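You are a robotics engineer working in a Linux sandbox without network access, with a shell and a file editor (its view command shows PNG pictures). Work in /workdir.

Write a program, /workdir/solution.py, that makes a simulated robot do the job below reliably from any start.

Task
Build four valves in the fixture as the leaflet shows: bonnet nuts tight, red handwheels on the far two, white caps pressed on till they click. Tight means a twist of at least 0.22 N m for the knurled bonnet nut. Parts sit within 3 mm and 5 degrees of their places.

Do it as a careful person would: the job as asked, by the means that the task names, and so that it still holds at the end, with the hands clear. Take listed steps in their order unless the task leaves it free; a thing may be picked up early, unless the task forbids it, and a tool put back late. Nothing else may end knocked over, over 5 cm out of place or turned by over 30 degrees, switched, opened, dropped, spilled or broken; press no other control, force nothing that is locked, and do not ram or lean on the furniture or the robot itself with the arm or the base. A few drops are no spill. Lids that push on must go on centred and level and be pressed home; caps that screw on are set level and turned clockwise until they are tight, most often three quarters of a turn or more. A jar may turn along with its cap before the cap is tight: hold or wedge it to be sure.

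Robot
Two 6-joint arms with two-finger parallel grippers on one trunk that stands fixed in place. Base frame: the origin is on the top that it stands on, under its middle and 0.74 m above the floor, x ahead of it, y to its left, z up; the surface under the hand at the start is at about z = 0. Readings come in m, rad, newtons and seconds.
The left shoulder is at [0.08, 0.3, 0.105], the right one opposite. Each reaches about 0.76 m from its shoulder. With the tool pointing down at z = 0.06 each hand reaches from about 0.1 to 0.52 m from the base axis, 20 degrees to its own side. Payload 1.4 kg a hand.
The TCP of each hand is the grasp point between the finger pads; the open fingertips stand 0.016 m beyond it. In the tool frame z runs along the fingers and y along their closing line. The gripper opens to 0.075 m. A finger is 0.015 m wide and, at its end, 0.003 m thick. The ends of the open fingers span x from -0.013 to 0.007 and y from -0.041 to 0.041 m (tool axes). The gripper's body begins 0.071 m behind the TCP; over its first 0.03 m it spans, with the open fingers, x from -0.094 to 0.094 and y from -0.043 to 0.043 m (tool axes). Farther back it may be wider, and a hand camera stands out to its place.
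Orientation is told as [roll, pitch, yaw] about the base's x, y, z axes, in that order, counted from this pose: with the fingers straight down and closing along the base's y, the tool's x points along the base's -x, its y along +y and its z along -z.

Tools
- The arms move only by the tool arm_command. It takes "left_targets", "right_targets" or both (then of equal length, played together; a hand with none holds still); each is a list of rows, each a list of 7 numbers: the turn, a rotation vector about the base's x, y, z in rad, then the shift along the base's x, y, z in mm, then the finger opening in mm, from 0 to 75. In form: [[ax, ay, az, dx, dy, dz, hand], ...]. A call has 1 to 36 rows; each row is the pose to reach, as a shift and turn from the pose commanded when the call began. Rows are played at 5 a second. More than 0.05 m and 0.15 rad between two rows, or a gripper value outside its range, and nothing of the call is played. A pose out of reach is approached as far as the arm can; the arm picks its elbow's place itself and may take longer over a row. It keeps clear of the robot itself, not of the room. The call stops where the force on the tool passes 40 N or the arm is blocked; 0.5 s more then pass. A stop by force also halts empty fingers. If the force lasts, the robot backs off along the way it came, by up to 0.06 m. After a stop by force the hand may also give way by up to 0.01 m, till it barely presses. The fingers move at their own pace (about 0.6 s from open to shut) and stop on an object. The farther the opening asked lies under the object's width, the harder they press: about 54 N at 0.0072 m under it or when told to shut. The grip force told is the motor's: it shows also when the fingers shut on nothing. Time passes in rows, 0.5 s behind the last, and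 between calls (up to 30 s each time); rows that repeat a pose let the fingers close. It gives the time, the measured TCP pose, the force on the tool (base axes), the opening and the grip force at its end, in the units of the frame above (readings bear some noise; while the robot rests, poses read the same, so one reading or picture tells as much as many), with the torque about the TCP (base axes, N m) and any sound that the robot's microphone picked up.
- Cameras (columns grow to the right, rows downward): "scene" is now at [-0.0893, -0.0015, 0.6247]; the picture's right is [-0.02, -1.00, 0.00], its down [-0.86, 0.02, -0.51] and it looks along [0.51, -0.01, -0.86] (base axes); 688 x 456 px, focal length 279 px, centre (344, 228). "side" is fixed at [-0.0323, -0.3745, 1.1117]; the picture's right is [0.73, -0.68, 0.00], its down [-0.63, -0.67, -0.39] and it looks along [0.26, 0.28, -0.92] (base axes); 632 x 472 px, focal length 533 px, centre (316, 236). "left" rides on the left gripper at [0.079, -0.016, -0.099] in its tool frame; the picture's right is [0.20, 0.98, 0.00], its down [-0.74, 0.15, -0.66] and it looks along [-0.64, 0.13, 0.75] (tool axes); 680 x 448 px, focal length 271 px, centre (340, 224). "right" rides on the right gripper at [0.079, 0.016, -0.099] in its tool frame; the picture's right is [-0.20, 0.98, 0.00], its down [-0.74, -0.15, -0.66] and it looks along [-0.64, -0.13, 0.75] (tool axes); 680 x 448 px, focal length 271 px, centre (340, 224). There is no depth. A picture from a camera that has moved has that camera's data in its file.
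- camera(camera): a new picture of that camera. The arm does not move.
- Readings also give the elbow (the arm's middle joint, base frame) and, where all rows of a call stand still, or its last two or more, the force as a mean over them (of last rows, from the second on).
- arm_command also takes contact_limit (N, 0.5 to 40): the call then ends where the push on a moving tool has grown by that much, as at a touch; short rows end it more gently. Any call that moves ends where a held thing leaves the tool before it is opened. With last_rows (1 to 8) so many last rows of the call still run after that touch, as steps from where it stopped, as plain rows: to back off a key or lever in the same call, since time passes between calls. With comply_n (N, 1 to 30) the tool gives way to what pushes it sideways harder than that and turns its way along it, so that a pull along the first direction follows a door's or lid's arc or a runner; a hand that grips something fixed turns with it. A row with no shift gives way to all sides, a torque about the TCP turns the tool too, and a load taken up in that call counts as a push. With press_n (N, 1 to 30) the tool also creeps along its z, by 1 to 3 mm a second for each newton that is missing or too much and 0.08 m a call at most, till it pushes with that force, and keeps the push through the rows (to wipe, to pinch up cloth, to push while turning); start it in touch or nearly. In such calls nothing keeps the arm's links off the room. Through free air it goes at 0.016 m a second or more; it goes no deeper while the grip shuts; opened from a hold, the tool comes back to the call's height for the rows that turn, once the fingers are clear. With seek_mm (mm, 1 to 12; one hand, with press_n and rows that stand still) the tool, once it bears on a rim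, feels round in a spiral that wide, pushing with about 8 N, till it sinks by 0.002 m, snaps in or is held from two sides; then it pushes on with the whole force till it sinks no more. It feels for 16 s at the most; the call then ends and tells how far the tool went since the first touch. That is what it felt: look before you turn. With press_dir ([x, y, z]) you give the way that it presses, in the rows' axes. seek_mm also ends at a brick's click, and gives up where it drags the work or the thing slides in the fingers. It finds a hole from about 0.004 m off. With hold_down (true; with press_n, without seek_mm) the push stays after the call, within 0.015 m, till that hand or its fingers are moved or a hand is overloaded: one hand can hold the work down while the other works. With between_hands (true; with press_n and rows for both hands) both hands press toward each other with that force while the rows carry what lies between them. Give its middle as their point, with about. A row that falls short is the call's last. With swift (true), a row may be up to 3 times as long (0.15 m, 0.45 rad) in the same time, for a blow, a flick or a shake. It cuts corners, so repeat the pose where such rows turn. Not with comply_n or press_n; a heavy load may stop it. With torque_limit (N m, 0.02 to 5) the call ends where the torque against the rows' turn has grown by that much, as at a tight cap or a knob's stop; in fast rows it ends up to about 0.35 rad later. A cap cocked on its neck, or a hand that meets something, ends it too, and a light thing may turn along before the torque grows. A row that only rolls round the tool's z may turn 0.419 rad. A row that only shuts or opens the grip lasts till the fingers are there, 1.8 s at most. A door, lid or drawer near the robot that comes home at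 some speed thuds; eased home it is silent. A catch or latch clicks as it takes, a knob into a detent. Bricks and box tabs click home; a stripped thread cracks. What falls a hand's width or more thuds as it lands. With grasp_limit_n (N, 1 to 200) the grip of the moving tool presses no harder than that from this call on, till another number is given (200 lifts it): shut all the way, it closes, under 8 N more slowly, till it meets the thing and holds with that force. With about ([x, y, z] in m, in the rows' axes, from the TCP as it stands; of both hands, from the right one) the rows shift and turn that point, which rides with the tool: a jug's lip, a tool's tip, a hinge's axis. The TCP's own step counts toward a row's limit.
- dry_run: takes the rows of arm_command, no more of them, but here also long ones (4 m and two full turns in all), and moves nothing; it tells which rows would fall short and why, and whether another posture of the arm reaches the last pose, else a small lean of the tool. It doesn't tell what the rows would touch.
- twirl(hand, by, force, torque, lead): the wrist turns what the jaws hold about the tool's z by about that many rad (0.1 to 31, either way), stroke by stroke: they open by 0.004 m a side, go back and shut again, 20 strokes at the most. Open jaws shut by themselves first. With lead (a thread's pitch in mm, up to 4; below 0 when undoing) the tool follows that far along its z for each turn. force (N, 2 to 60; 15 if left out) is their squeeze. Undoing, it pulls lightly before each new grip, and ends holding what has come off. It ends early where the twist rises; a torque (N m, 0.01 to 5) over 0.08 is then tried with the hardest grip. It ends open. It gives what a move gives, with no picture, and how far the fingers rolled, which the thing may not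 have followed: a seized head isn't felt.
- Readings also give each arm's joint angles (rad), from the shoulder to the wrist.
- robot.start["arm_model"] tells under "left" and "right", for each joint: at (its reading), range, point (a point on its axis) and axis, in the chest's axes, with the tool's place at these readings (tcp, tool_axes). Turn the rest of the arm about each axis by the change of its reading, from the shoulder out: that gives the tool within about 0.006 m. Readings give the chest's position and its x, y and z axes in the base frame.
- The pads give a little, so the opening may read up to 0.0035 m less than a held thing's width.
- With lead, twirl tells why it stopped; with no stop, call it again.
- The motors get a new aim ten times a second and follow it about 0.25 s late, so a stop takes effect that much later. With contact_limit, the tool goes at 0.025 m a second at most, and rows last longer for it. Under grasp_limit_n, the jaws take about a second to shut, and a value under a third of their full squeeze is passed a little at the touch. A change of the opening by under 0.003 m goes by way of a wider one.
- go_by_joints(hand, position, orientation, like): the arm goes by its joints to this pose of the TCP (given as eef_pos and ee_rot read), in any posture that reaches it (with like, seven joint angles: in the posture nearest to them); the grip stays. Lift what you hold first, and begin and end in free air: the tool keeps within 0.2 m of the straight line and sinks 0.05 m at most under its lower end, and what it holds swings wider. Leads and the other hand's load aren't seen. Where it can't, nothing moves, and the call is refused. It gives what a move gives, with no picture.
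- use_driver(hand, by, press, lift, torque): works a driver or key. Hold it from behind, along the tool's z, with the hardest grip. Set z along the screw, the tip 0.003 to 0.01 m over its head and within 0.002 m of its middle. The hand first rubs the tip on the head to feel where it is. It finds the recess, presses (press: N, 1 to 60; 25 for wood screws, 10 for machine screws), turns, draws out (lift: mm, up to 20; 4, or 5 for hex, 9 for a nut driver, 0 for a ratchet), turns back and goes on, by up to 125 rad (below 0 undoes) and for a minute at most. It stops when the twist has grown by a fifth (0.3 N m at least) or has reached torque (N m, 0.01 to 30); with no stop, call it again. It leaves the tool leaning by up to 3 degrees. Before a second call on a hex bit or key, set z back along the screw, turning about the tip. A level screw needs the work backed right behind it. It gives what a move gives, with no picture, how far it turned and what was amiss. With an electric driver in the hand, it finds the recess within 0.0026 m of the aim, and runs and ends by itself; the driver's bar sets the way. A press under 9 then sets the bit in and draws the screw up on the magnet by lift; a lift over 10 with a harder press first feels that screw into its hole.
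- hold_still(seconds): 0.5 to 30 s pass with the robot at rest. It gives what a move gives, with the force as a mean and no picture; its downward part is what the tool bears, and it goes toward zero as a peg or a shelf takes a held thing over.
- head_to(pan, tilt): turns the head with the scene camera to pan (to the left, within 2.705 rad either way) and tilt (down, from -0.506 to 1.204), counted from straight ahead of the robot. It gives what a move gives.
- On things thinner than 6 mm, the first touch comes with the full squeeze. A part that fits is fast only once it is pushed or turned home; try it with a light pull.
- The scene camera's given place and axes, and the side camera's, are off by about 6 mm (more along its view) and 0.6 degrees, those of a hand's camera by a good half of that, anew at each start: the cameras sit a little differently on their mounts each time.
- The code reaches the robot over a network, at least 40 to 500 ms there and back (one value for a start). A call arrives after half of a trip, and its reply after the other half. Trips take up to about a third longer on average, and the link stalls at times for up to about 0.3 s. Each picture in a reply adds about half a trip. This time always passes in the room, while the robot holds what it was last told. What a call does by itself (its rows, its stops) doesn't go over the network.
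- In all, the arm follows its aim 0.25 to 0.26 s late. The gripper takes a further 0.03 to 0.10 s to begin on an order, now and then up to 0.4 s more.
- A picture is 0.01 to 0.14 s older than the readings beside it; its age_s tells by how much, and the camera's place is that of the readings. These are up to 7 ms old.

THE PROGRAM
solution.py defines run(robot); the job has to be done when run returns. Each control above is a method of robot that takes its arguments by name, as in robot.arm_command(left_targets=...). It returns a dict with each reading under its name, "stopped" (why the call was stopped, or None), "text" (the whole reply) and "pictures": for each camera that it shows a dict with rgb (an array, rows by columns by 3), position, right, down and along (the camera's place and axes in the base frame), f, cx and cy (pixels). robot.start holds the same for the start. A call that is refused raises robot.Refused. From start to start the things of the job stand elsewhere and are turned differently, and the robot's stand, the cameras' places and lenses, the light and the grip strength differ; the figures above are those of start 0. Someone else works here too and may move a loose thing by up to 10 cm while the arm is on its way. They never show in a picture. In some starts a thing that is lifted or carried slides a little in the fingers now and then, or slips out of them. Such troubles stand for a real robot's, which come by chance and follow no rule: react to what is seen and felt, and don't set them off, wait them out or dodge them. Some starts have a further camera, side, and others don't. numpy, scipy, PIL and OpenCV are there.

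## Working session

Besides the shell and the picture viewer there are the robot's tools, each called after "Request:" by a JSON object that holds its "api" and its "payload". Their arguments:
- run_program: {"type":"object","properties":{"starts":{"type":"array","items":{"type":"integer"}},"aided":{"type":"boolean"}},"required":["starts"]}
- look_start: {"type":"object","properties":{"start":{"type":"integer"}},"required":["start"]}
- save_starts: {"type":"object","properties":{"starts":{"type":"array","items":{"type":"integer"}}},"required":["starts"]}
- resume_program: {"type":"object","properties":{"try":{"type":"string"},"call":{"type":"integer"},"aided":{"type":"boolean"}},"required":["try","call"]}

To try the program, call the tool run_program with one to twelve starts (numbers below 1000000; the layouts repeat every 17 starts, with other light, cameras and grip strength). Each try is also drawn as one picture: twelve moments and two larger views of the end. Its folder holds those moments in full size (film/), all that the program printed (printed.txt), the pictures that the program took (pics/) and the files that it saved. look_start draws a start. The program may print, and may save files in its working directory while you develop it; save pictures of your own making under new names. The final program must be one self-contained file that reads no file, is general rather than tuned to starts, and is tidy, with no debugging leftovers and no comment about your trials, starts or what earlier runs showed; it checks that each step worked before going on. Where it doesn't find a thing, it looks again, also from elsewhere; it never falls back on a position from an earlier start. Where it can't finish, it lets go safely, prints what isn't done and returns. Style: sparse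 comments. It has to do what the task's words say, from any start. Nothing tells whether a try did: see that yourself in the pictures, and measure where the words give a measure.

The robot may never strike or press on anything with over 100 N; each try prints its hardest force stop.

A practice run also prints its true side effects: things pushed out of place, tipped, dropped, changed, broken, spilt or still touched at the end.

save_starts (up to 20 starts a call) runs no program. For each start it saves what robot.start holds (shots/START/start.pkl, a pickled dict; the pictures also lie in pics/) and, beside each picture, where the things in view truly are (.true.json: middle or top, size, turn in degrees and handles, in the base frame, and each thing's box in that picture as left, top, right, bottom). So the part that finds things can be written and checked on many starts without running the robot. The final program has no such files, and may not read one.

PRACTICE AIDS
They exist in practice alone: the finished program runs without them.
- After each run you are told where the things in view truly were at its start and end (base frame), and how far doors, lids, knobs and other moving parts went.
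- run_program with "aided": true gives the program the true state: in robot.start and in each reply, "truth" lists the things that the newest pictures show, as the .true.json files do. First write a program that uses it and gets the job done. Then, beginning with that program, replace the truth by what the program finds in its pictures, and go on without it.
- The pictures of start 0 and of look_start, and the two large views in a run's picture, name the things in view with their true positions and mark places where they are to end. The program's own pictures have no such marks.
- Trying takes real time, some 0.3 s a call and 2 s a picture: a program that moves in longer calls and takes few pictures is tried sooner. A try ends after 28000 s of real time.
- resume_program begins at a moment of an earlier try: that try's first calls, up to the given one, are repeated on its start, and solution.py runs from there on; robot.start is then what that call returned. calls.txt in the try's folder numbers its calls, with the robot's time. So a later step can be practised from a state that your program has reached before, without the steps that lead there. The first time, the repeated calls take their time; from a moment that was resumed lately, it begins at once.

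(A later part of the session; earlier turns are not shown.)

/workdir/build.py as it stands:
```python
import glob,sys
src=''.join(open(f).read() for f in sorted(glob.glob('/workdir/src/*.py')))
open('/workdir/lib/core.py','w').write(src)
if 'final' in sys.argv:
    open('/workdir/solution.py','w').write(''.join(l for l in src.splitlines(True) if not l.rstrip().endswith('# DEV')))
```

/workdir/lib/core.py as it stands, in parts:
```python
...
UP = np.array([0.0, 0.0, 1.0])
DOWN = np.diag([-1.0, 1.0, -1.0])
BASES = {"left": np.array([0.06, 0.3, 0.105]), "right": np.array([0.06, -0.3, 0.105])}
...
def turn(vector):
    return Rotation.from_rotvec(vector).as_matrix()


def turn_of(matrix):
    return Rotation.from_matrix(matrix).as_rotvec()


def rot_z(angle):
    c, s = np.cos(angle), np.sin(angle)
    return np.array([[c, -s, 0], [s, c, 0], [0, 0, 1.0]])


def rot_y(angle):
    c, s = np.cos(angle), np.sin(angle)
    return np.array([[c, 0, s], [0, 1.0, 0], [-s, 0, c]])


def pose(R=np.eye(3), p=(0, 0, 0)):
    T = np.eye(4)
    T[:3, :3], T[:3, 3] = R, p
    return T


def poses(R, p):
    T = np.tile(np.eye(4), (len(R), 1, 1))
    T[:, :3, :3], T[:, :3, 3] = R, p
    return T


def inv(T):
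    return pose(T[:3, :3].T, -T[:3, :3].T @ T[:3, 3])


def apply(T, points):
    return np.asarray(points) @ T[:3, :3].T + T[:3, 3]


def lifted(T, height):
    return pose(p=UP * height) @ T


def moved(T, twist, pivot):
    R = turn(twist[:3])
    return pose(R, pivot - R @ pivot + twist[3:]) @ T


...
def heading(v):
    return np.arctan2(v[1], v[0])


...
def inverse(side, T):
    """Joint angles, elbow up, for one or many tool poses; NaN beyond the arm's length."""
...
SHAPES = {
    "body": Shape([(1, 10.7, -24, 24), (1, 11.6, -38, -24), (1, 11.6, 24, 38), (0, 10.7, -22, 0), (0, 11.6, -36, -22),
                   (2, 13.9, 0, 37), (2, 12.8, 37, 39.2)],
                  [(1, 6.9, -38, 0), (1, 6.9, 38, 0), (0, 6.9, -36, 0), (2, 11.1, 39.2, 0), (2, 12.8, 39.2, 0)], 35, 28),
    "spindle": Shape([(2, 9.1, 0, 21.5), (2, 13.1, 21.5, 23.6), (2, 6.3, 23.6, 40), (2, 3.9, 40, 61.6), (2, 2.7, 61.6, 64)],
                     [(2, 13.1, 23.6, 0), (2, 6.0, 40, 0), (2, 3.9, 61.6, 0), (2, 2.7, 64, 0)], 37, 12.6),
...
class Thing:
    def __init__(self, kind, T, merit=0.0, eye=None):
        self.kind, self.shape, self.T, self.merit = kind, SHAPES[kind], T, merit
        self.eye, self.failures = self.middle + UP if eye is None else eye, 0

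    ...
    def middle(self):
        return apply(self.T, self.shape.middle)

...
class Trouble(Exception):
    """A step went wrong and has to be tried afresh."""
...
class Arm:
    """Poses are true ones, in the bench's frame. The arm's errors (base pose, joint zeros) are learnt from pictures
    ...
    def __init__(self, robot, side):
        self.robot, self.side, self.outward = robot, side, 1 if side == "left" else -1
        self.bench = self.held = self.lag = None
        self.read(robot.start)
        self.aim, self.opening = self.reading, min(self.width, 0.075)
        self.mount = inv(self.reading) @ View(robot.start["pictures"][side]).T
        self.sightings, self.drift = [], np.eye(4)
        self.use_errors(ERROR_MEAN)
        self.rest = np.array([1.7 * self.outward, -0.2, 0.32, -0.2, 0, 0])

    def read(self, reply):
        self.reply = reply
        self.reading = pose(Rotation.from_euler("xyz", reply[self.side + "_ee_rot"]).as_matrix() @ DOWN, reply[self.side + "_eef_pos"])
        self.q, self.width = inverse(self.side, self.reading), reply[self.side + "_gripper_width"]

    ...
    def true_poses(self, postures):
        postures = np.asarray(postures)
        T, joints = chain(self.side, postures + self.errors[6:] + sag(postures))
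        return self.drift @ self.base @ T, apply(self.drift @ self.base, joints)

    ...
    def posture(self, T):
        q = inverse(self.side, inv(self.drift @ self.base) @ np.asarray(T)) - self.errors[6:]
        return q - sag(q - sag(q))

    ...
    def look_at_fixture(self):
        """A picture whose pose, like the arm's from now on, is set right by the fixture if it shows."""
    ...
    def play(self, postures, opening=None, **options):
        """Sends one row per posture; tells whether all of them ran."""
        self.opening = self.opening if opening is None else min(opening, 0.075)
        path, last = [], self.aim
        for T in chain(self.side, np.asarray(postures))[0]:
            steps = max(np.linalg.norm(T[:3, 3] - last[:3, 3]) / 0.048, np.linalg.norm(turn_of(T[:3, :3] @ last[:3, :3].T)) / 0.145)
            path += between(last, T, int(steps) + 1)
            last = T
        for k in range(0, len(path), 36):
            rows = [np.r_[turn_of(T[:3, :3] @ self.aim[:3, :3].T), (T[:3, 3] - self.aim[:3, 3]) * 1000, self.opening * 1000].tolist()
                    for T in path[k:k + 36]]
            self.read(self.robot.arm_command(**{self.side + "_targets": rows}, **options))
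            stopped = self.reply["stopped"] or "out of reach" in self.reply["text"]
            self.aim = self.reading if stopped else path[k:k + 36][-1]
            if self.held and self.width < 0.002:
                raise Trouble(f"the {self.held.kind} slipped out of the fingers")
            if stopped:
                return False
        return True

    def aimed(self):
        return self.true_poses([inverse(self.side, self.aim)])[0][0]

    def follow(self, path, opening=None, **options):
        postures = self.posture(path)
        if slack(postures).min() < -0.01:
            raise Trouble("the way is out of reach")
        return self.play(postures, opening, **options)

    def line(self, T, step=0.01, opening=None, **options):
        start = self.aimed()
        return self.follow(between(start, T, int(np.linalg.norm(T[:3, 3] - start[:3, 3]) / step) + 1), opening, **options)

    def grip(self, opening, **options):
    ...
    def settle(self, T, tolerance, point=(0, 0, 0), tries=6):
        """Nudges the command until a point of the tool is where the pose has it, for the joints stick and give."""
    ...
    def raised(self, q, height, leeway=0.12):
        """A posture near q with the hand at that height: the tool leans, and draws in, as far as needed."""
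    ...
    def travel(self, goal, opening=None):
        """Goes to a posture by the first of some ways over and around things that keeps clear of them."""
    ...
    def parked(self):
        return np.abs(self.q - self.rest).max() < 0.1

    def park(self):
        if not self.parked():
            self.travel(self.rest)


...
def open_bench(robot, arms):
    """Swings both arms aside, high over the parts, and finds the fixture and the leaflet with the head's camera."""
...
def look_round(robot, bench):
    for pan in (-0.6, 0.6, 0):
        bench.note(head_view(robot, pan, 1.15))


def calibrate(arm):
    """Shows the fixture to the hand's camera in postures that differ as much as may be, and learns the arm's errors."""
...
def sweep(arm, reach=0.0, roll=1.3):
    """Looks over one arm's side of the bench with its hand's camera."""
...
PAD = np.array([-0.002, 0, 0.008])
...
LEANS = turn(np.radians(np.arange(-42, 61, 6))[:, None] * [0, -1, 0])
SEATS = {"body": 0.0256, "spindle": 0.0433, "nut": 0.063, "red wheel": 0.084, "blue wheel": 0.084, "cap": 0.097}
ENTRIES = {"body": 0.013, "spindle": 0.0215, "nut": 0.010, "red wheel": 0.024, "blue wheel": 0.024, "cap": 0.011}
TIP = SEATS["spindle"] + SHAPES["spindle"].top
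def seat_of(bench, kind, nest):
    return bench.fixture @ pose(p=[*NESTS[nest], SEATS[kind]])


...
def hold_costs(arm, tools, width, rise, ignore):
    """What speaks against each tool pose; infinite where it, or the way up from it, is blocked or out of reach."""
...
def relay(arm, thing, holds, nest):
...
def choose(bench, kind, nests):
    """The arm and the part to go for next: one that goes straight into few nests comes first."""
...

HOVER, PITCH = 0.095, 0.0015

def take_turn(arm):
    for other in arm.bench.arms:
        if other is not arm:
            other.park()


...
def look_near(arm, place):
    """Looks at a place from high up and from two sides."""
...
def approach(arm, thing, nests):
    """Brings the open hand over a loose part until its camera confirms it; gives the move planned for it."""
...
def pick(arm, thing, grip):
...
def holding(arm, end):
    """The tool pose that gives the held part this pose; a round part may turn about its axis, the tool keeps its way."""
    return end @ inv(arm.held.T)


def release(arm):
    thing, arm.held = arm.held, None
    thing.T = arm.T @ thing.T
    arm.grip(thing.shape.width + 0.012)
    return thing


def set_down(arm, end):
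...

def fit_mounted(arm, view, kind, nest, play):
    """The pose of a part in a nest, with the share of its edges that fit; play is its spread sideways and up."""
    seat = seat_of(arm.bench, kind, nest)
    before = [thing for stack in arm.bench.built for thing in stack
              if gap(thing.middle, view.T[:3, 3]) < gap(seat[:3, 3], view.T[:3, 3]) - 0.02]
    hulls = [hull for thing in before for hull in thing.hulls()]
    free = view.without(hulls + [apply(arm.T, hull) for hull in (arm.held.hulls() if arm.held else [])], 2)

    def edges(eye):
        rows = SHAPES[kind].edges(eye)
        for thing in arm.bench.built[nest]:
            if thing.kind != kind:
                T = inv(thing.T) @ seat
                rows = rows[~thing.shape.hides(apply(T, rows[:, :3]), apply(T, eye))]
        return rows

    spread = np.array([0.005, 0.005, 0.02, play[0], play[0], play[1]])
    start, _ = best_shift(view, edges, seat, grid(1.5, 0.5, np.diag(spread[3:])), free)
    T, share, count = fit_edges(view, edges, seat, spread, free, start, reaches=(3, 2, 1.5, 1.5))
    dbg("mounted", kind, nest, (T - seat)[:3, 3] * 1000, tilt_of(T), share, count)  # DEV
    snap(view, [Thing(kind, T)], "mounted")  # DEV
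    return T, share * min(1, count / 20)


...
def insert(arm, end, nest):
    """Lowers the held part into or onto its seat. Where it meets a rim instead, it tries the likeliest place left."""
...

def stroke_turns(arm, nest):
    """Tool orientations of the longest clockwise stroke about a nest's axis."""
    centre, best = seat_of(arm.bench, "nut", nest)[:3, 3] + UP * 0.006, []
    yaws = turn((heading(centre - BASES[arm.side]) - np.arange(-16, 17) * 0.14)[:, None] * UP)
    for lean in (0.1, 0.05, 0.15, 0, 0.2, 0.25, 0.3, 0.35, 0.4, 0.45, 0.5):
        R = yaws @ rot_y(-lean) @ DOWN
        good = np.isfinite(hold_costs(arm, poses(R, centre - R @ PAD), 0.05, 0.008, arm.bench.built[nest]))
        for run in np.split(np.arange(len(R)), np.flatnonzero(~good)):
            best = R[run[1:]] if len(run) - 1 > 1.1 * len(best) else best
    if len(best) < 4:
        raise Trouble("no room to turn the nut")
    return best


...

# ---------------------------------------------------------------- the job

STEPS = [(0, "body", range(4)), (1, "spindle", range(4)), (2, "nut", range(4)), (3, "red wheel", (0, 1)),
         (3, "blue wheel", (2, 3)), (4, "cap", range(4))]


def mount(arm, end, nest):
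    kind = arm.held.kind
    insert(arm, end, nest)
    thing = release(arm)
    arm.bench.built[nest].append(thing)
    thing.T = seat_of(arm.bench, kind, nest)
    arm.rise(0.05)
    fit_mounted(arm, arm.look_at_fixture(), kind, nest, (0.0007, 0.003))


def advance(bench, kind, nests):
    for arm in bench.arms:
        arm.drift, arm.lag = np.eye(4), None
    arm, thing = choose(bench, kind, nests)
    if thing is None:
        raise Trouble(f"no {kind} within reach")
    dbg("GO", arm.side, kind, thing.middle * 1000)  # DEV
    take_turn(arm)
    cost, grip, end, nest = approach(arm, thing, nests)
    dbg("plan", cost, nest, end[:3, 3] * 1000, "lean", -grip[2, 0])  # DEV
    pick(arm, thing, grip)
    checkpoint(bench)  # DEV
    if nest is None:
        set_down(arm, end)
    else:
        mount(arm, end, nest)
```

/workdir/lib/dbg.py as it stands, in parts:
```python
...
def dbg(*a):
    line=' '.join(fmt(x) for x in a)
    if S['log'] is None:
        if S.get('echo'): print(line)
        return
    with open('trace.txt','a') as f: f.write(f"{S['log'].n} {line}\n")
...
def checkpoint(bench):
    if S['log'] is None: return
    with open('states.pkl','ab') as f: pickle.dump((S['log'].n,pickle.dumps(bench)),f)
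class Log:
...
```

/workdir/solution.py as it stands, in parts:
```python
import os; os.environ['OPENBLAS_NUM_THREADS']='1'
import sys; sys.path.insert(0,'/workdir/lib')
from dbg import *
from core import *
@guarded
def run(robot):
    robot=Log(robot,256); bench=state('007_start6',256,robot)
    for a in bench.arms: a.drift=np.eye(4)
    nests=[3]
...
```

```bash
cd /workdir && python3 - <<'E'
import re
def sub(f,a,b,n=1):
    s=open(f).read(); assert s.count(a)>=1,(f,a); open(f,'w').write(s.replace(a,b) if n==0 else s.replace(a,b,n))
f='src/d_arm.py'
sub(f,"self.bench = self.held = self.lag = None\n","self.bench = self.held = None\n        self.clicked = False\n")
sub(f,'''        self.reply = reply
''','''        self.reply = reply
        self.clicked |= any(sound in str(reply.get("heard")) for sound in ("snap", "click"))
''')
sub(f,'''        for k in range(0, len(path), 36):
            rows = [np.r_[turn_of(T[:3, :3] @ self.aim[:3, :3].T), (T[:3, 3] - self.aim[:3, 3]) * 1000, self.opening * 1000].tolist()
                    for T in path[k:k + 36]]
            self.read(self.robot.arm_command(**{self.side + "_targets": rows}, **options))
            stopped = self.reply["stopped"] or "out of reach" in self.reply["text"]
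            self.aim = self.reading if stopped else path[k:k + 36][-1]
            if self.held and self.width < 0.002:
                raise Trouble(f"the {self.held.kind} slipped out of the fingers")
''','''        for k in range(0, len(path), 36):
            rows = [np.r_[turn_of(T[:3, :3] @ self.aim[:3, :3].T), (T[:3, 3] - self.aim[:3, 3]) * 1000, self.opening * 1000].tolist()
                    for T in path[k:k + 36]]
            self.read(self.robot.arm_command(**{self.side + "_targets": rows}, **options))
            stopped = self.reply["stopped"] or "out of reach" in self.reply["text"]
            self.aim = self.reading if stopped else path[k:k + 36][-1]
            if self.held and (self.width < 0.002 or "left the tool" in str(stopped)):
                kind, self.held = self.held.kind, None
                raise Trouble(f"the {kind} slipped out of the fingers")
''')
sub(f,'''        start = self.aimed()
        self.line(self.true_poses([self.raised(self.posture(start), self.T[2, 3] + height)])[0][0], 0.012)
''','''        goal = self.true_poses([self.raised(self.posture(self.aimed()), self.T[2, 3] + height)])[0][0]
        if not (self.line(goal, 0.012) or self.line(goal, 0.006)):
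            raise Trouble("the hand is caught")
''')
f='src/f_plan.py'
sub(f,'"nut": 0.063, "red wheel": 0.084, "blue wheel": 0.084, "cap": 0.097}','"nut": 0.063, "red wheel": 0.0832, "blue wheel": 0.0832, "cap": 0.096}')
f='src/c_bench.py'
sub(f,"self.eye, self.failures = self.middle + UP if eye is None else eye, 0","self.eye, self.failures, self.fast = self.middle + UP if eye is None else eye, 0, False")
f='src/g_job.py'
sub(f,'''    arm.grip(thing.shape.width + 0.012)
''','''    arm.play([arm.q], thing.shape.width + 0.012)
''')
sub(f,'''    """The tool pose that gives the held part this pose; a round part may turn about its axis, the tool keeps its way."""''','''    """The tool pose that gives the held part this pose."""''')
s=open(f).read(); s=s[:s.index("def stroke_turns")]
s+='''def press_home(arm):
    """Pushes the held cap down, harder each time, until it clicks."""
    for push in (0.014, 0.022, 0.032, 0.045):
        if not arm.clicked:
            arm.line(lifted(arm.aimed(), arm.T[2, 3] - push - arm.aimed()[2, 3]), 0.003)
            dbg("press", push, arm.T[2, 3] * 1000, arm.clicked)  # DEV
    if not arm.clicked:
        raise Trouble("the cap does not click")


def stroke_turns(arm, nest):
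    """Tool orientations of the longest clockwise stroke about a nest's axis."""
    centre, best = seat_of(arm.bench, "nut", nest)[:3, 3] + UP * 0.006, []
    yaws = turn((heading(centre - BASES[arm.side]) - np.arange(-16, 17) * 0.14)[:, None] * UP)
    for lean in (0.1, 0.05, 0.15, 0, 0.2, 0.25, 0.3, 0.35, 0.4, 0.45, 0.5):
        R = yaws @ rot_y(-lean) @ DOWN
        good = np.isfinite(hold_costs(arm, poses(R, centre - R @ PAD), 0.05, 0.008, arm.bench.built[nest]))
        for run in np.split(np.arange(len(R)), np.flatnonzero(~good)):
            best = R[run[1:]] if len(run) - 1 > 1.1 * len(best) else best
    return best


def twist(arm):
    return arm.reply[arm.side + "_torque"][2]


def screw_down(arm, nest):
    """Turns a nut stroke by stroke until the twist rises, then takes a new grip and tightens it."""
    nut, R = arm.bench.built[nest][-1], stroke_turns(arm, nest)
    if len(R) < 6:
        raise Trouble("no room to turn the nut")
    centre, lowest = nut.T[:3, 3] + UP * 0.0095, TIGHT_NUT + 0.0095
    start = pose(R[len(R) // 2], centre - R[len(R) // 2] @ PAD)
    arm.travel(arm.raised(arm.posture(start), TIP + 0.025, 0), 0.052)
    arm.look_at_fixture()
    arm.line(start)
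    lags, idle, turned = [(arm.T - arm.aimed())[:3, 3]], [], 0.0
    while turned < 60:
        stroke = poses(R, centre - R @ PAD)
        here = (R[:, :, 1] @ arm.T[:3, 1]).argmax()
        arm.follow(pose(p=-np.mean(lags, 0)) @ stroke[here::-1], 0.05)
        lags.append((arm.T - arm.aimed())[:3, 3])
        arm.settle(stroke[0], 0.0015, PAD, 2)
        arm.grip(0)
        if abs(arm.width - nut.shape.width) > 0.004:
            raise Trouble("the fingers did not close on the nut")
        start = arm.T
        free = arm.follow(pose(p=-np.mean(lags, 0) - UP * 0.005) @ stroke, torque_limit=0.15)
        angle = (heading(start[:, 1]) - heading(arm.T[:, 1]) + 0.5) % (2 * np.pi) - 0.5
        turned, centre[2] = turned + max(angle, 1), max(lowest, centre[2] - angle * PITCH / 2 / np.pi)
        nut.T[2, 3] = centre[2] - 0.0095
        dbg("stroke", len(R), turned, free, arm.width * 1000, (apply(arm.T, PAD) - centre) * 1000, twist(arm))  # DEV
        if free:
            idle.append(twist(arm))
        elif tighten(arm, centre, np.median(idle) if idle else 0.15):
            nut.fast = True
        arm.play([arm.q], 0.05)
        if nut.fast:
            return
    raise Trouble("the nut does not get tight")


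def tighten(arm, centre, idle):
    """Takes a fresh grip a little way back and turns on slowly; tells whether the twist reached its mark."""
    arm.play([arm.q], 0.05)
    R = rot_z(0.6 if arm.q[5] > -1 else 0) @ arm.T[:3, :3]
    start = pose(R, centre - R @ PAD)
    arm.line(start)
    arm.settle(start, 0.001, PAD, 3)
    arm.grip(0)
    start = lifted(arm.aimed(), -0.008)
    for angle in np.arange(1, 14) * 0.05:
        arm.follow([moved(start, np.r_[0, 0, -angle, 0, 0, 0], centre)] * 2)
        dbg("tighten", angle, twist(arm), idle, (apply(arm.T, PAD) - centre) * 1000, arm.q[5])  # DEV
        if twist(arm) - idle > TWIST:
            return True
    return False
'''
s=s.replace("HOVER, PITCH = 0.095, 0.0015","HOVER, PITCH, TIGHT_NUT, TWIST = 0.095, 0.0015, 0.0567, 0.4")
s=s.replace('''def fit_mounted(arm, view, kind, nest, play):
    """The pose of a part in a nest, with the share of its edges that fit; play is its spread sideways and up."""
    seat = seat_of(arm.bench, kind, nest)
''','''def fit_mounted(arm, view, kind, nest, play, height=None):
    """The pose of a part in a nest, with the share of its edges that fit; play is its spread sideways and up."""
    seat = lifted(seat_of(arm.bench, kind, nest), (height or SEATS[kind]) - SEATS[kind])
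''')
open(f,'w').write(s)
open('src/h_main.py','w').write('''

# ---------------------------------------------------------------- the job

STEPS = [(0, "body", range(4)), (1, "spindle", range(4)), (2, "nut", range(4)), (3, "red wheel", (0, 1)),
         (3, "blue wheel", (2, 3)), (4, "cap", range(4))]


def seated(arm, nest, height=None):
    """Looks whether the top part of a nest sits in its place."""
    thing = arm.bench.built[nest][-1]
    for rise in (0.05, 0.02):
        arm.rise(rise)
        T, share = fit_mounted(arm, arm.look_at_fixture(), thing.kind, nest, (0.0007, 0.003), height)
        if share > 0.45 and abs(T[2, 3] - (height or SEATS[thing.kind])) < 0.003:
            thing.T = T
            return True
    return False


def mount(arm, end, nest):
    arm.clicked = False
    insert(arm, end, nest)
    if arm.held.kind == "cap":
        press_home(arm)
    thing = release(arm)
    thing.T, thing.fast = seat_of(arm.bench, thing.kind, nest), thing.kind != "nut"
    arm.bench.built[nest].append(thing)
    if not seated(arm, nest):
        dbg("NOT SEATED")  # DEV


def fetch(arm, thing, nests):
    cost, grip, end, nest = approach(arm, thing, nests)
    dbg("plan", cost, nest, end[:3, 3] * 1000, "lean", -grip[2, 0])  # DEV
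    pick(arm, thing, grip)
    if nest is None:
        set_down(arm, end)
    else:
        mount(arm, end, nest)


def recover(arm):
    """Lifts the hand clear after a trouble, puts down what it holds and looks at the place again."""
    place = arm.T[:3, 3]
    arm.play([arm.q], None if arm.held else arm.width + 0.012 * (arm.opening < 0.005))
    arm.rise(max(0.13 - place[2], 0.01))
    if arm.held:
        thing = Thing(arm.held.kind, arm.T @ arm.held.T)
        moves = relay(arm, thing, (np.zeros(1), inv(arm.held.T)[None]), 0)
        if not moves:
            raise Trouble(f"no place to put the {thing.kind} down")
        set_down(arm, moves[0][2])
    else:
        look_near(arm, place)


def search(bench, attempt):
    """Looks for parts with the head, then with each hand, from other places at each attempt."""
    for arm in bench.arms:
        arm.park()
    if attempt % 2 == 0:
        look_round(bench.arms[0].robot, bench)
    else:
        for arm in bench.arms:
            sweep(arm, *[(0.0, -1.3), (0.6, 1.3), (0.6, -1.3), (0.0, 0.0)][attempt // 2 % 4])


def do_step(bench, level, kind, nests):
    searches = 0
    for _ in range(40):
        checkpoint(bench)  # DEV
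        empty = [nest for nest in nests if len(bench.built[nest]) == level and all(thing.fast for thing in bench.built[nest])]
        slack_nuts = [nest for nest in nests if len(bench.built[nest]) == level + 1 and not bench.built[nest][-1].fast]
        for arm in bench.arms:
            arm.drift = np.eye(4)
        thing = None
        try:
            if slack_nuts:
                arm = max(bench.arms, key=lambda arm: len(stroke_turns(arm, slack_nuts[0])) - 5 * arm.parked())
                dbg("SCREW", arm.side, slack_nuts[0])  # DEV
                take_turn(arm)
                screw_down(arm, slack_nuts[0])
                if not seated(arm, slack_nuts[0], TIGHT_NUT):
                    dbg("NOT SEATED")  # DEV
            elif empty:
                arm, thing = choose(bench, kind, empty)
                if thing:
                    dbg("GO", arm.side, kind, thing.middle * 1000)  # DEV
                    take_turn(arm)
                    fetch(arm, thing, empty)
                elif searches < 6:
                    dbg("SEARCH", kind, [t.middle.round(3) for t in bench.loose if t.kind == kind])  # DEV
                    searches += 1
                    search(bench, searches - 1)
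                else:
                    return
            else:
                return
        except Trouble as trouble:
            dbg("TROUBLE", trouble)  # DEV
            print(f"{kind}: {trouble}; trying again")
            if thing:
                thing.failures += 1
            for arm in bench.arms:
                if not arm.parked():
                    recover(arm)


def run(robot, bench=None):
    if bench is None:
        arms = [Arm(robot, side) for side in BASES]
        bench = open_bench(robot, arms)
        look_round(robot, bench)
        for arm in arms:
            calibrate(arm)
            sweep(arm)
    for step in STEPS:
        do_step(bench, *step)
    for arm in bench.arms:
        arm.park()
    print([len(stack) for stack in bench.built])
''')
open('solution.py','w').write('''import os; os.environ['OPENBLAS_NUM_THREADS']='1'
import sys; sys.path.insert(0,'/workdir/lib')
from dbg import *
import core
@guarded
def run(robot):
    core.run(Log(robot))
''')
E
cp solution.py tmp/stub_full.py; python3 build.py; python3 -c "
import sys; sys.path[:0]=['/workdir/lib']
from core import *
T=pose(DOWN,[0.3,0.1,0.1])
print(inverse('left',T),inverse('left',pose(rot_z(0.3)@DOWN,[0.3,0.1,0.1])))
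"
```

```text
[-0.614  0.291  0.019 -0.31  -0.     0.614] [-0.585  0.256  0.063 -0.32  -0.     0.885]
```

```bash
cd /workdir && python3 - <<'E'
f='src/g_job.py'
s=open(f).read(); s=s[:s.index("def screw_down")]
s+='''def regrip(arm, stroke, index, lags):
    """Swings the open fingers round a nut to one pose of the stroke and shuts them there."""
    here = (stroke[:, :3, 1] @ arm.T[:3, 1]).argmax()
    way = np.linspace(here, index, abs(here - index) + 1).astype(int)
    arm.follow(pose(p=-np.mean(lags, 0)) @ stroke[way], 0.05)
    lags.append((arm.T - arm.aimed())[:3, 3])
    arm.settle(stroke[index], 0.0013, PAD, 2)
    arm.grip(0)
    if abs(arm.width - SHAPES["nut"].width) > 0.004:
        raise Trouble("the fingers did not close on the nut")


def tighten(arm, centre, idle):
    """Turns the gripped nut on slowly; tells whether the twist, less that of free turning, reached its mark."""
    start = lifted(arm.aimed(), -0.008)
    for angle in np.arange(1, 11) * 0.05:
        arm.follow([moved(start, np.r_[0, 0, -angle, 0, 0, 0], centre)] * 2)
        dbg("tighten", angle, twist(arm), idle, (apply(arm.T, PAD) - centre) * 1000, arm.q[5])  # DEV
        if twist(arm) - idle > TWIST:
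            return True
    return False


def screw_down(arm, nest):
    """Turns a nut stroke by stroke until the twist rises, then takes a fresh grip and tightens it."""
    nut, R = arm.bench.built[nest][-1], stroke_turns(arm, nest)
    if len(R) < 6:
        raise Trouble("no room to turn the nut")
    centre, middle = nut.T[:3, 3] + UP * 0.0095, len(R) // 2 - 2
    start = pose(R[middle], centre - R[middle] @ PAD)
    arm.travel(arm.raised(arm.posture(start), TIP + 0.02, 0), 0.05)
    arm.look_at_fixture()
    arm.line(start)
    lags, idle, turned, free = [(arm.T - arm.aimed())[:3, 3]], [], 0.0, True
    while not nut.fast:
        if turned > 60:
            raise Trouble("the nut does not get tight")
        stroke = poses(R, centre - R @ PAD)
        regrip(arm, stroke, 0 if free else middle, lags)
        start = arm.T
        if free:
            free = arm.follow(pose(p=-np.mean(lags, 0) - UP * 0.005) @ stroke, torque_limit=0.15)
            idle += [twist(arm)] * free
        else:
            nut.fast, free = tighten(arm, centre, np.median(idle or [0.2])), True
        angle = (heading(start[:, 1]) - heading(arm.T[:, 1]) + 0.5) % (2 * np.pi) - 0.5
        nut.T[2, 3] = max(TIGHT_NUT, nut.T[2, 3] - angle * PITCH / 2 / np.pi)
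        turned, centre = turned + max(angle, 1), nut.T[:3, 3] + UP * 0.0095
        dbg("stroke", len(R), turned, free, arm.width * 1000, (apply(arm.T, PAD) - centre) * 1000, twist(arm))  # DEV
        arm.play([arm.q], 0.05)
'''
open(f,'w').write(s)
E
python3 build.py; python3 -c "
import sys; sys.path[:0]=['/workdir/lib']
from core import *"
```

```text
(no output)
```

Request:
{"api": "run_program", "payload": {"starts": [1,2,4,5], "aided": true}}

```text
start 1: the program ran to its end; ended at 187 s after 156 calls; force stops 0; side effects: none; picture: runs/013_start1/film.png
truly, at the start (base frame, m): nickel-plated valve body middle [0.484, 0.385, 0.025], turned -83.0 degrees; valve spindle middle [0.22, 0.519, 0.032], turned -30.0 degrees; red handwheel middle [0.324, -0.056, 0.007], turned 78.0 degrees; nickel-plated valve body middle [0.411, -0.028, 0.025], turned -99.0 degrees; valve spindle middle [0.411, 0.34, 0.032], turned -153.0 degrees; red handwheel middle [0.503, -0.23, 0.007], turned 5.0 degrees; nickel-plated valve body middle [0.065, 0.112, 0.025], turned -145.0 degrees; valve spindle middle [0.22, 0.395, 0.032], turned 97.0 degrees; blue handwheel middle [0.427, -0.331, 0.007], turned 127.0 degrees; nickel-plated valve body middle [0.027, -0.15, 0.025], turned 105.0 degrees; valve spindle middle [0.279, 0.539, 0.032], turned 68.0 degrees; blue handwheel middle [0.427, -0.164, 0.007], turned -68.0 degrees; knurled bonnet nut middle [0.209, -0.143, 0.009], turned 146.0 degrees; white spindle cap middle [0.36, 0.517, 0.007], turned -34.0 degrees; knurled bonnet nut middle [0.091, -0.051, 0.009], turned -114.0 degrees; white spindle cap middle [0.401, 0.226, 0.007], turned 88.0 degrees
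truly, at the end (base frame, m): nickel-plated valve body middle [0.211, 0.154, 0.039], turned -90.0 degrees; valve spindle middle [0.22, 0.519, 0.032], turned -30.0 degrees; red handwheel middle [0.324, -0.056, 0.007], turned 78.0 degrees; nickel-plated valve body middle [0.411, -0.028, 0.025], turned -99.0 degrees; valve spindle middle [0.411, 0.34, 0.032], turned -153.0 degrees; red handwheel middle [0.503, -0.23, 0.007], turned 5.0 degrees; nickel-plated valve body middle [0.212, 0.046, 0.039], turned -89.0 degrees; valve spindle middle [0.22, 0.395, 0.032], turned 97.0 degrees; blue handwheel middle [0.427, -0.331, 0.007], turned 127.0 degrees; nickel-plated valve body middle [0.027, -0.15, 0.025], turned 105.0 degrees; valve spindle middle [0.279, 0.539, 0.032], turned 68.0 degrees; blue handwheel middle [0.427, -0.164, 0.007], turned -68.0 degrees; knurled bonnet nut middle [0.209, -0.143, 0.009], turned 146.0 degrees; white spindle cap middle [0.36, 0.517, 0.007], turned -34.0 degrees; knurled bonnet nut middle [0.091, -0.051, 0.009], turned -114.0 degrees; knurled bonnet nut middle [0.491, -0.095, 0.009], turned 167.0 degrees
body: the arm was stopped on its way; trying again
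EXC Trouble('the hand is caught')

start 2: the program ran to its end; ended at 2726 s after 1710 calls; force stops 1, the hardest at 40 N; side effects: none; picture: runs/013_start2/film.png
truly, at the start (base frame, m): nickel-plated valve body middle [0.233, 0.406, 0.025], turned -165.0 degrees; valve spindle middle [0.471, 0.112, 0.032], turned -110.0 degrees; red handwheel middle [0.448, -0.085, 0.007], turned 16.0 degrees; nickel-plated valve body middle [0.09, 0.14, 0.025], turned -26.0 degrees; valve spindle middle [0.401, 0.498, 0.032], turned -129.0 degrees; red handwheel middle [0.231, -0.274, 0.007], turned 7.0 degrees; nickel-plated valve body middle [0.213, -0.162, 0.025], turned -43.0 degrees; valve spindle middle [0.46, 0.174, 0.032], turned -93.0 degrees; blue handwheel middle [0.461, -0.397, 0.007], turned -157.0 degrees; nickel-plated valve body middle [0.162, -0.049, 0.025], turned 117.0 degrees; valve spindle middle [0.524, 0.305, 0.032], turned -142.0 degrees; blue handwheel middle [0.438, -0.221, 0.007], turned 113.0 degrees; knurled bonnet nut middle [0.503, 0.002, 0.009], turned -87.0 degrees; white spindle cap middle [0.178, 0.225, 0.007], turned -69.0 degrees; knurled bonnet nut middle [0.309, -0.104, 0.009], turned 66.0 degrees; white spindle cap middle [0.502, 0.219, 0.007], turned -77.0 degrees
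truly, at the end (base frame, m): nickel-plated valve body middle [0.281, 0.102, 0.044], turned -90.0 degrees; valve spindle middle [0.37, -0.005, 0.075], turned -112.0 degrees; red handwheel middle [0.369, 0.105, 0.09], turned 60.0 degrees; nickel-plated valve body middle [0.358, 0.105, 0.039], turned -91.0 degrees; valve spindle middle [0.318, 0.103, 0.049], turned 134.0 degrees; red handwheel middle [0.369, -0.005, 0.09], turned -8.0 degrees; nickel-plated valve body middle [0.261, -0.005, 0.039], turned -90.0 degrees; valve spindle middle [0.273, -0.004, 0.075], turned -133.0 degrees; blue handwheel middle [0.342, 0.103, 0.061], turned -97.0 degrees; nickel-plated valve body middle [0.358, -0.005, 0.039], turned -91.0 degrees; blue handwheel middle [0.273, -0.004, 0.09], turned 113.0 degrees; knurled bonnet nut middle [0.273, -0.005, 0.066], turned 92.0 degrees; white spindle cap middle [0.273, -0.004, 0.104], turned -99.0 degrees; knurled bonnet nut middle [0.31, 0.102, 0.044], turned 119.0 degrees; white spindle cap middle [0.133, -0.08, 0.008], turned -62.0 degrees; knurled bonnet nut middle [0.37, 0.105, 0.066], turned -45.0 degrees
cap: the cap does not click; trying again
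cap: the part is not where it was seen; trying again
cap: the cap does not click; trying again
cap: the part is not where it was seen; trying again
cap: the cap does not click; trying again
cap: the part is not where it was seen; trying again
cap: the cap does not click; trying again
cap: the part is not where it was seen; trying again
cap: the cap does not click; trying again
cap: the part is not where it was seen; trying again
cap: the cap does not click; trying again
cap: the part is not where it was seen; trying again
cap: the cap does not click; trying again
cap: the part is not where it was seen; trying again
cap: the way is out of reach; trying again
cap: the way is out of reach; trying again
cap: the cap does not click; trying again
cap: the cap does not click; trying again
cap: the cap does not click; trying again
cap: the cap does not click; trying again
cap: the cap does not go into its seat; trying again
cap: the cap does not go into its seat; trying again
cap: the cap does not click; trying again
cap: the part is not where it was seen; trying again
cap: the cap is not between the fingers; trying again
cap: the way is out of reach; trying again
cap: the cap has turned in the fingers; trying again
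cap: the cap has turned in the fingers; trying again
cap: the cap does not click; trying again
cap: the cap does not click; trying again
cap: the cap has turned in the fingers; trying again
cap: the cap has turned in the fingers; trying again
cap: the cap has turned in the fingers; trying again
cap: the cap has turned in the fingers; trying again
cap: the part is not where it was seen; trying again
[4, 5, 4, 5]

start 4: the program ran to its end; ended at 1875 s after 1495 calls; force stops 0; side effects: valve cap is still touched; picture: runs/013_start4/film.png
truly, at the start (base frame, m): nickel-plated valve body middle [0.07, 0.47, 0.025], turned -130.0 degrees; valve spindle middle [0.201, 0.61, 0.032], turned 130.0 degrees; red handwheel middle [0.446, 0.172, 0.007], turned 154.0 degrees; nickel-plated valve body middle [0.459, 0.642, 0.025], turned 62.0 degrees; valve spindle middle [0.416, 0.409, 0.032], turned 159.0 degrees; red handwheel middle [0.442, -0.123, 0.007], turned -137.0 degrees; nickel-plated valve body middle [0.167, 0.244, 0.025], turned -82.0 degrees; valve spindle middle [0.198, 0.326, 0.032], turned -47.0 degrees; blue handwheel middle [0.254, -0.259, 0.007], turned -162.0 degrees; nickel-plated valve body middle [0.338, 0.004, 0.025], turned -68.0 degrees; valve spindle middle [0.475, 0.259, 0.032], turned 66.0 degrees; blue handwheel middle [0.456, 0.074, 0.007], turned 47.0 degrees; knurled bonnet nut middle [0.208, 0.126, 0.009], turned 131.0 degrees; white spindle cap middle [0.5, 0.414, 0.007], turned 71.0 degrees; knurled bonnet nut middle [0.499, -0.005, 0.009], turned -178.0 degrees; white spindle cap middle [0.302, 0.485, 0.007], turned -20.0 degrees
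truly, at the end (base frame, m): nickel-plated valve body middle [0.383, 0.305, 0.04], turned -90.0 degrees; valve spindle middle [0.274, 0.305, 0.075], turned 74.0 degrees; red handwheel middle [0.434, 0.306, 0.032], turned 94.0 degrees; nickel-plated valve body middle [0.357, 0.195, 0.039], turned -91.0 degrees; valve spindle middle [0.369, 0.195, 0.075], turned 144.0 degrees; red handwheel middle [0.442, -0.123, 0.007], turned -137.0 degrees; nickel-plated valve body middle [0.262, 0.305, 0.039], turned -92.0 degrees; valve spindle middle [0.419, 0.306, 0.031], turned -91.0 degrees; blue handwheel middle [0.274, 0.305, 0.09], turned -91.0 degrees; nickel-plated valve body middle [0.261, 0.196, 0.039], turned -90.0 degrees; valve spindle middle [0.274, 0.196, 0.075], turned 43.0 degrees; blue handwheel middle [0.274, 0.196, 0.09], turned 22.0 degrees; knurled bonnet nut middle [0.274, 0.196, 0.066], turned -154.0 degrees; white spindle cap middle [0.274, 0.196, 0.106], turned 48.0 degrees; knurled bonnet nut middle [0.41, 0.305, 0.03], turned -70.0 degrees; white spindle cap middle [0.378, 0.307, 0.121], turned -27.0 degrees
body: the body slipped out of the fingers; trying again
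cap: the way is out of reach; trying again
cap: the way is out of reach; trying again
cap: the cap does not click; trying again
cap: the cap does not click; trying again
EXC Trouble('no place to put the cap down')

start 5: the program ran to its end; ended at 2481 s after 1581 calls; force stops 0; side effects: valve cap is still touched; picture: runs/013_start5/film.png
truly, at the start (base frame, m): nickel-plated valve body middle [0.264, 0.354, 0.025], turned -84.0 degrees; valve spindle middle [0.181, 0.229, 0.032], turned -88.0 degrees; red handwheel middle [0.244, -0.108, 0.007], turned 160.0 degrees; nickel-plated valve body middle [0.143, 0.133, 0.025], turned 83.0 degrees; valve spindle middle [0.587, 0.223, 0.032], turned 61.0 degrees; red handwheel middle [0.488, -0.317, 0.007], turned 162.0 degrees; nickel-plated valve body middle [0.176, -0.195, 0.025], turned 152.0 degrees; valve spindle middle [0.417, 0.218, 0.032], turned -92.0 degrees; blue handwheel middle [0.362, -0.385, 0.007], turned 150.0 degrees; nickel-plated valve body middle [0.273, -0.218, 0.025], turned 73.0 degrees; valve spindle middle [0.419, 0.264, 0.032], turned 113.0 degrees; blue handwheel middle [0.414, -0.144, 0.007], turned 140.0 degrees; knurled bonnet nut middle [0.18, -0.036, 0.009], turned -115.0 degrees; white spindle cap middle [0.441, 0.112, 0.007], turned -101.0 degrees; knurled bonnet nut middle [0.14, -0.107, 0.009], turned 66.0 degrees; white spindle cap middle [0.483, 0.068, 0.007], turned 54.0 degrees
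truly, at the end (base frame, m): nickel-plated valve body middle [0.357, 0.105, 0.039], turned -91.0 degrees; valve spindle middle [0.273, 0.105, 0.075], turned -158.0 degrees; red handwheel middle [0.37, 0.106, 0.09], turned 115.0 degrees; nickel-plated valve body middle [0.261, 0.105, 0.039], turned -91.0 degrees; valve spindle middle [0.587, 0.223, 0.032], turned 61.0 degrees; red handwheel middle [0.488, -0.317, 0.007], turned 162.0 degrees; nickel-plated valve body middle [0.358, -0.005, 0.039], turned -90.0 degrees; valve spindle middle [0.37, 0.106, 0.075], turned -61.0 degrees; blue handwheel middle [0.274, -0.006, 0.09], turned -149.0 degrees; nickel-plated valve body middle [0.262, -0.005, 0.039], turned -91.0 degrees; valve spindle middle [0.275, -0.006, 0.075], turned 50.0 degrees; blue handwheel middle [0.273, 0.105, 0.09], turned 141.0 degrees; knurled bonnet nut middle [0.37, 0.105, 0.066], turned 33.0 degrees; white spindle cap middle [0.273, 0.105, 0.104], turned -101.0 degrees; knurled bonnet nut middle [0.274, 0.105, 0.066], turned -85.0 degrees; white spindle cap middle [0.273, -0.002, 0.137], turned 108.0 degrees
 it was seen; trying again
spindle: the part is not where it was seen; trying again
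spindle: the part is not where it was seen; trying again
spindle: the part is not where it was seen; trying again
spindle: the part is not where it was seen; trying again
spindle: the part is not where it was seen; trying again
spindle: the part is not where it was seen; trying again
spindle: the part is not where it was seen; trying again
spindle: the part is not where it was seen; trying again
spindle: the part is not where it was seen; trying again
spindle: the part is not where it was seen; trying again
spindle: the part is not where it was seen; trying again
spindle: the part is not where it was seen; trying again
spindle: the part is not where it was seen; trying again
spindle: the part is not where it was seen; trying again
spindle: the part is not where it was seen; trying again
spindle: the part is not where it was seen; trying again
spindle: the part is not where it was seen; trying again
spindle: the part is not where it was seen; trying again
spindle: the part is not where it was seen; trying again
spindle: the part is not where it was seen; trying again
spindle: the part is not where it was seen; trying again
cap: the part is not where it was seen; trying again
cap: the cap has turned in the fingers; trying again
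cap: the cap has turned in the fingers; trying again
cap: the part is not where it was seen; trying again
cap: the cap has turned in the fingers; trying again
cap: the part is not where it was seen; trying again
cap: the cap has turned in the fingers; trying again
cap: the way is out of reach; trying again
cap: the part is not where it was seen; trying again
cap: the cap has turned in the fingers; trying again
cap: the part is not where it was seen; trying again
cap: the cap has turned in the fingers; trying again
cap: the part is not where it was seen; trying again
cap: the way is out of reach; trying again
cap: the part is not where it was seen; trying again
cap: the way is out of reach; trying again
cap: the cap has turned in the fingers; trying again
cap: the part is not where it was seen; trying again
cap: the cap is not between the fingers; trying again
cap: the cap does not click; trying again
cap: the cap has turned in the fingers; trying again
cap: the cap has turned in the fingers; trying again
cap: the cap has turned in the fingers; trying again
cap: the cap has turned in the fingers; trying again
EXC Trouble('no place to put the cap down')
```

```bash
cd /workdir; tail -32 runs/013_start1/trace.txt | cut -c1-200 | grep -v '^ *File\|^    [a-z^]'; for s in 2 4 5; do echo == $s; grep -E "GO|SCREW|NOT SEATED|TROUBLE|>>|SEARCH" runs/013_start$s/trace.txt | grep -v "torque grew" | cut -c1-150 | head -48; done
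```

```text
                            ~~~~~~~~^^^^^^^^^^^^^^^^^^^
    ~~~~~~~~~~^^^^^^^^^^^^^^^^^^^^
core.Trouble: the arm was stopped on its way

During handling of the above exception, another exception occurred:

Traceback (most recent call last):
core.Trouble: the hand is caught

== 2
72 GO right body [206.3 -155.3 24.1]
92 GO right body [135.0 -54.6 24.9]
115 GO left body [223.2 391.2 17.7]
134 GO left body [82.0 150.6 25.6]
156 GO left spindle [387.1 497.0 32.3]
179 GO left spindle [510.7 303.1 31.7]
199 GO left spindle [446.9 172.3 32.0]
220 GO left spindle [457.4 110.5 32.1]
239 GO left nut [291.9 -106.8 9.4]
297 SCREW left 2
337 GO left nut [488.3 0.7 9.5]
364 SCREW left 3
407 GO right nut [301.8 -367.6 8.3]
442 SCREW right 1
484 GO right nut [356.3 -292.1 8.2]
505 SCREW right 0
571 GO right red wheel [216.7 -276.0 7.9]
590 GO right red wheel [433.4 -86.0 8.6]
611 GO right blue wheel [423.2 -222.9 7.4]
633 GO right blue wheel [444.1 -398.9 7.0]
655 GO right cap [164.9 224.1 7.4]
674    >> arm_command ['heard: snap']
677 GO right cap [285.7 202.7 8.8]
695    >> arm_command ['heard: snap']
698 GO left cap [486.8 216.4 7.6]
719 TROUBLE the cap does not click
732 GO left cap [404.4 131.7 7.6]
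738 TROUBLE the part is not where it was seen
744 GO left cap [119.1 -1.5 7.2]
766 TROUBLE the cap does not click
778 GO left cap [402.6 131.0 7.3]
784 TROUBLE the part is not where it was seen
790 GO left cap [118.7 -1.8 7.2]
810    >> arm_command ['stopped in row 5 (left hand): the force on the tool passed its limit at 40 N (the readings are from after the stop); the comma
810 TROUBLE the cap does not click
819 GO left cap [403.0 131.6 7.3]
825 TROUBLE the part is not where it was seen
831 GO left cap [120.2 -0.7 7.2]
853 TROUBLE the cap does not click
862 GO left cap [403.2 131.3 7.6]
868 TROUBLE the part is not where it was seen
874 GO left cap [120.0 -0.9 7.2]
896 TROUBLE the cap does not click
907 GO left cap [403.2 131.5 7.2]
913 TROUBLE the part is not where it was seen
919 GO left cap [120.3 -0.1 7.2]
941 TROUBLE the cap does not click
952 GO left cap [403.4 132.3 7.6]
== 4
74 GO left body [347.8 2.2 26.7]
97 GO left body [176.7 242.9 25.9]
106 TROUBLE the body slipped out of the fingers
112 GO left body [171.6 242.2 22.6]
241 GO left body [75.1 454.0 21.0]
266 GO left body [449.8 648.7 25.4]
290 GO left spindle [193.0 605.5 33.1]
312 GO left spindle [470.3 258.5 32.4]
333 GO left spindle [409.4 407.2 33.0]
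356 GO left spindle [193.1 322.0 32.9]
383 GO left nut [172.9 -44.5 9.0]
457 SCREW left 2
498 GO left nut [205.5 122.0 8.8]
563 SCREW left 3
607 GO left nut [497.9 -6.7 9.0]
644 SCREW left 0
684 GO right nut [461.4 -210.0 9.5]
702 GO right nut [161.5 0.1 9.0]
719 GO right nut [160.5 -0.9 9.0]
737 GO right nut [160.4 0.0 9.0]
754 GO right nut [160.1 -0.2 9.0]
771 GO right nut [159.4 -0.5 9.0]
788 GO right nut [160.5 -0.1 9.0]
806 GO right nut [159.4 -0.0 9.0]
824 GO right nut [159.8 -0.1 9.0]
842 GO right nut [161.9 -0.9 9.0]
858 GO right nut [161.5 -1.7 9.0]
876 GO right nut [161.5 0.1 9.0]
893 GO right nut [160.6 -1.3 9.0]
911 GO right nut [161.0 -2.2 9.0]
928 GO right nut [160.8 -1.3 9.0]
945 GO right nut [161.1 -1.6 9.0]
962 GO right nut [160.4 -1.9 9.0]
979 GO right nut [161.8 -0.5 9.0]
997 GO right nut [161.2 -1.6 9.0]
1015 GO right nut [161.4 -1.6 9.0]
1034 GO right nut [162.5 -2.6 9.0]
1050 GO right nut [161.6 -2.3 9.0]
1067 GO right nut [161.6 -2.5 9.0]
1084 GO right nut [161.5 -3.5 9.0]
1101 GO right nut [161.8 -3.4 9.0]
1117 GO right nut [161.7 -3.2 9.0]
1135 GO right nut [161.1 -3.3 9.0]
1151 GO right nut [161.6 -3.5 9.0]
1167 GO right nut [161.3 -3.0 9.0]
1183 GO right nut [161.3 -3.8 9.0]
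1201 GO right nut [162.2 -4.6 9.0]
1218 GO right nut [161.6 -4.2 9.0]
== 5
72 GO right body [268.6 -207.7 24.3]
90 GO left body [280.5 364.2 25.7]
97 TROUBLE the part is not where it was seen
103 GO left body [137.5 141.9 26.7]
232 TROUBLE the body does not go into its seat
242 GO right body [178.5 -197.0 25.1]
263 GO right body [140.9 60.4 25.4]
283 GO left body [282.8 364.0 25.2]
306 GO left spindle [187.6 237.4 32.2]
326 GO left spindle [423.4 227.9 32.5]
350 GO left spindle [425.6 271.3 32.9]
371 GO left spindle [594.4 233.9 32.0]
377 TROUBLE the part is not where it was seen
383 GO left spindle [592.9 232.6 33.2]
389 TROUBLE the part is not where it was seen
395 GO left spindle [593.1 232.1 33.5]
401 TROUBLE the part is not where it was seen
407 GO left spindle [593.2 231.7 32.8]
413 TROUBLE the part is not where it was seen
419 GO left spindle [593.1 232.4 33.1]
425 TROUBLE the part is not where it was seen
431 GO left spindle [592.6 230.5 33.0]
437 TROUBLE the part is not where it was seen
443 GO left spindle [593.0 232.2 33.0]
449 TROUBLE the part is not where it was seen
455 GO left spindle [593.1 232.4 33.2]
461 TROUBLE the part is not where it was seen
467 GO left spindle [592.9 231.3 33.3]
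473 TROUBLE the part is not where it was seen
479 GO left spindle [592.7 231.9 33.3]
485 TROUBLE the part is not where it was seen
491 GO left spindle [592.6 230.7 33.6]
497 TROUBLE the part is not where it was seen
503 GO left spindle [593.3 232.0 33.3]
509 TROUBLE the part is not where it was seen
515 GO left spindle [592.5 230.9 32.9]
521 TROUBLE the part is not where it was seen
527 GO left spindle [593.1 232.7 33.1]
533 TROUBLE the part is not where it was seen
539 GO left spindle [592.8 232.2 32.9]
545 TROUBLE the part is not where it was seen
551 GO left spindle [593.0 232.6 33.3]
557 TROUBLE the part is not where it was seen
563 GO left spindle [593.2 232.4 33.5]
569 TROUBLE the part is not where it was seen
575 GO left spindle [593.3 232.1 33.6]
581 TROUBLE the part is not where it was seen
587 GO left spindle [592.7 232.5 33.3]
```

```bash
cd /workdir && for s in 1 2 4 5; do ls -l --time-style=full-iso runs/013_start$s | awk '{print $5,$7,$9}' | tr '\n' ';' | cut -c1-400; echo; ls runs/013_start$s/pics | wc -l;  ls -lt --time-style=full-iso runs/013_start$s/pics | sed -n '2p;$p'; done; nproc; uptime
```

```text
  ;3323 00:00:00.000000000 calls.txt;4096 17:26:13.697756707 film;1494152 00:00:00.000000000 film.png;23335161 17:25:56.002928693 log.pkl;4096 17:25:44.838935282 pics;85 17:25:56.005757502 printed.txt;4795 17:25:44.921758000 snaps.pkl;176 17:19:40.240919524 solution.py;262813 17:25:44.921758000 states.pkl;4746 17:25:56.005757502 trace.txt;

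94
-rw-r--r-- 1 agent agent    196 1970-01-01 00:00:00.000000000 +0000 000_left.json
-rw-r--r-- 1 agent agent 499303 1970-01-01 00:00:00.000000000 +0000 174_left.png
  ;41132 00:00:00.000000000 calls.txt;4096 18:51:42.937526359 film;1472694 00:00:00.000000000 film.png;144109393 18:50:53.928104796 log.pkl;24576 18:50:50.316495695 pics;1685 18:50:53.928104796 printed.txt;314333 18:50:44.637528977 snaps.pkl;176 17:19:34.560850080 solution.py;5711587 18:50:41.294526679 states.pkl;50949 18:50:47.393528853 trace.txt;

640
-rw-r--r-- 1 agent agent    197 1970-01-01 00:00:00.000000000 +0000 000_left.json
-rw-r--r-- 1 agent agent 427099 1970-01-01 00:00:00.000000000 +0000 993_left.png
  ;35534 00:00:00.000000000 calls.txt;4096 18:27:49.513590732 film;1508720 00:00:00.000000000 film.png;133079980 18:26:00.431000850 log.pkl;20480 18:25:17.439163410 pics;270 18:26:00.485595629 printed.txt;225927 18:25:17.629597553 snaps.pkl;176 17:19:40.562186644 solution.py;5520350 18:24:49.621598811 states.pkl;45759 18:26:00.485595629 trace.txt;

580
-rw-r--r-- 1 agent agent    196 1970-01-01 00:00:00.000000000 +0000 000_left.json
-rw-r--r-- 1 agent agent 480509 1970-01-01 00:00:00.000000000 +0000 998_right.png
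  ;37113 00:00:00.000000000 calls.txt;4096 18:38:43.965561342 film;1474579 00:00:00.000000000 film.png;196638092 18:36:39.571746551 log.pkl;36864 18:36:34.706019386 pics;3494 18:36:39.621566926 printed.txt;190228 18:36:34.897567138 snaps.pkl;176 17:19:34.770228687 solution.py;7504497 18:36:10.301568242 states.pkl;40001 18:36:39.621566926 trace.txt;

864
-rw-r--r-- 1 agent agent    197 1970-01-01 00:00:00.000000000 +0000 000_left.json
-rw-r--r-- 1 agent agent 431580 1970-01-01 00:00:00.000000000 +0000 998_left.png
2
 18:54:17 up  4:49,  0 users,  load average: 0.02, 0.06, 0.07
```

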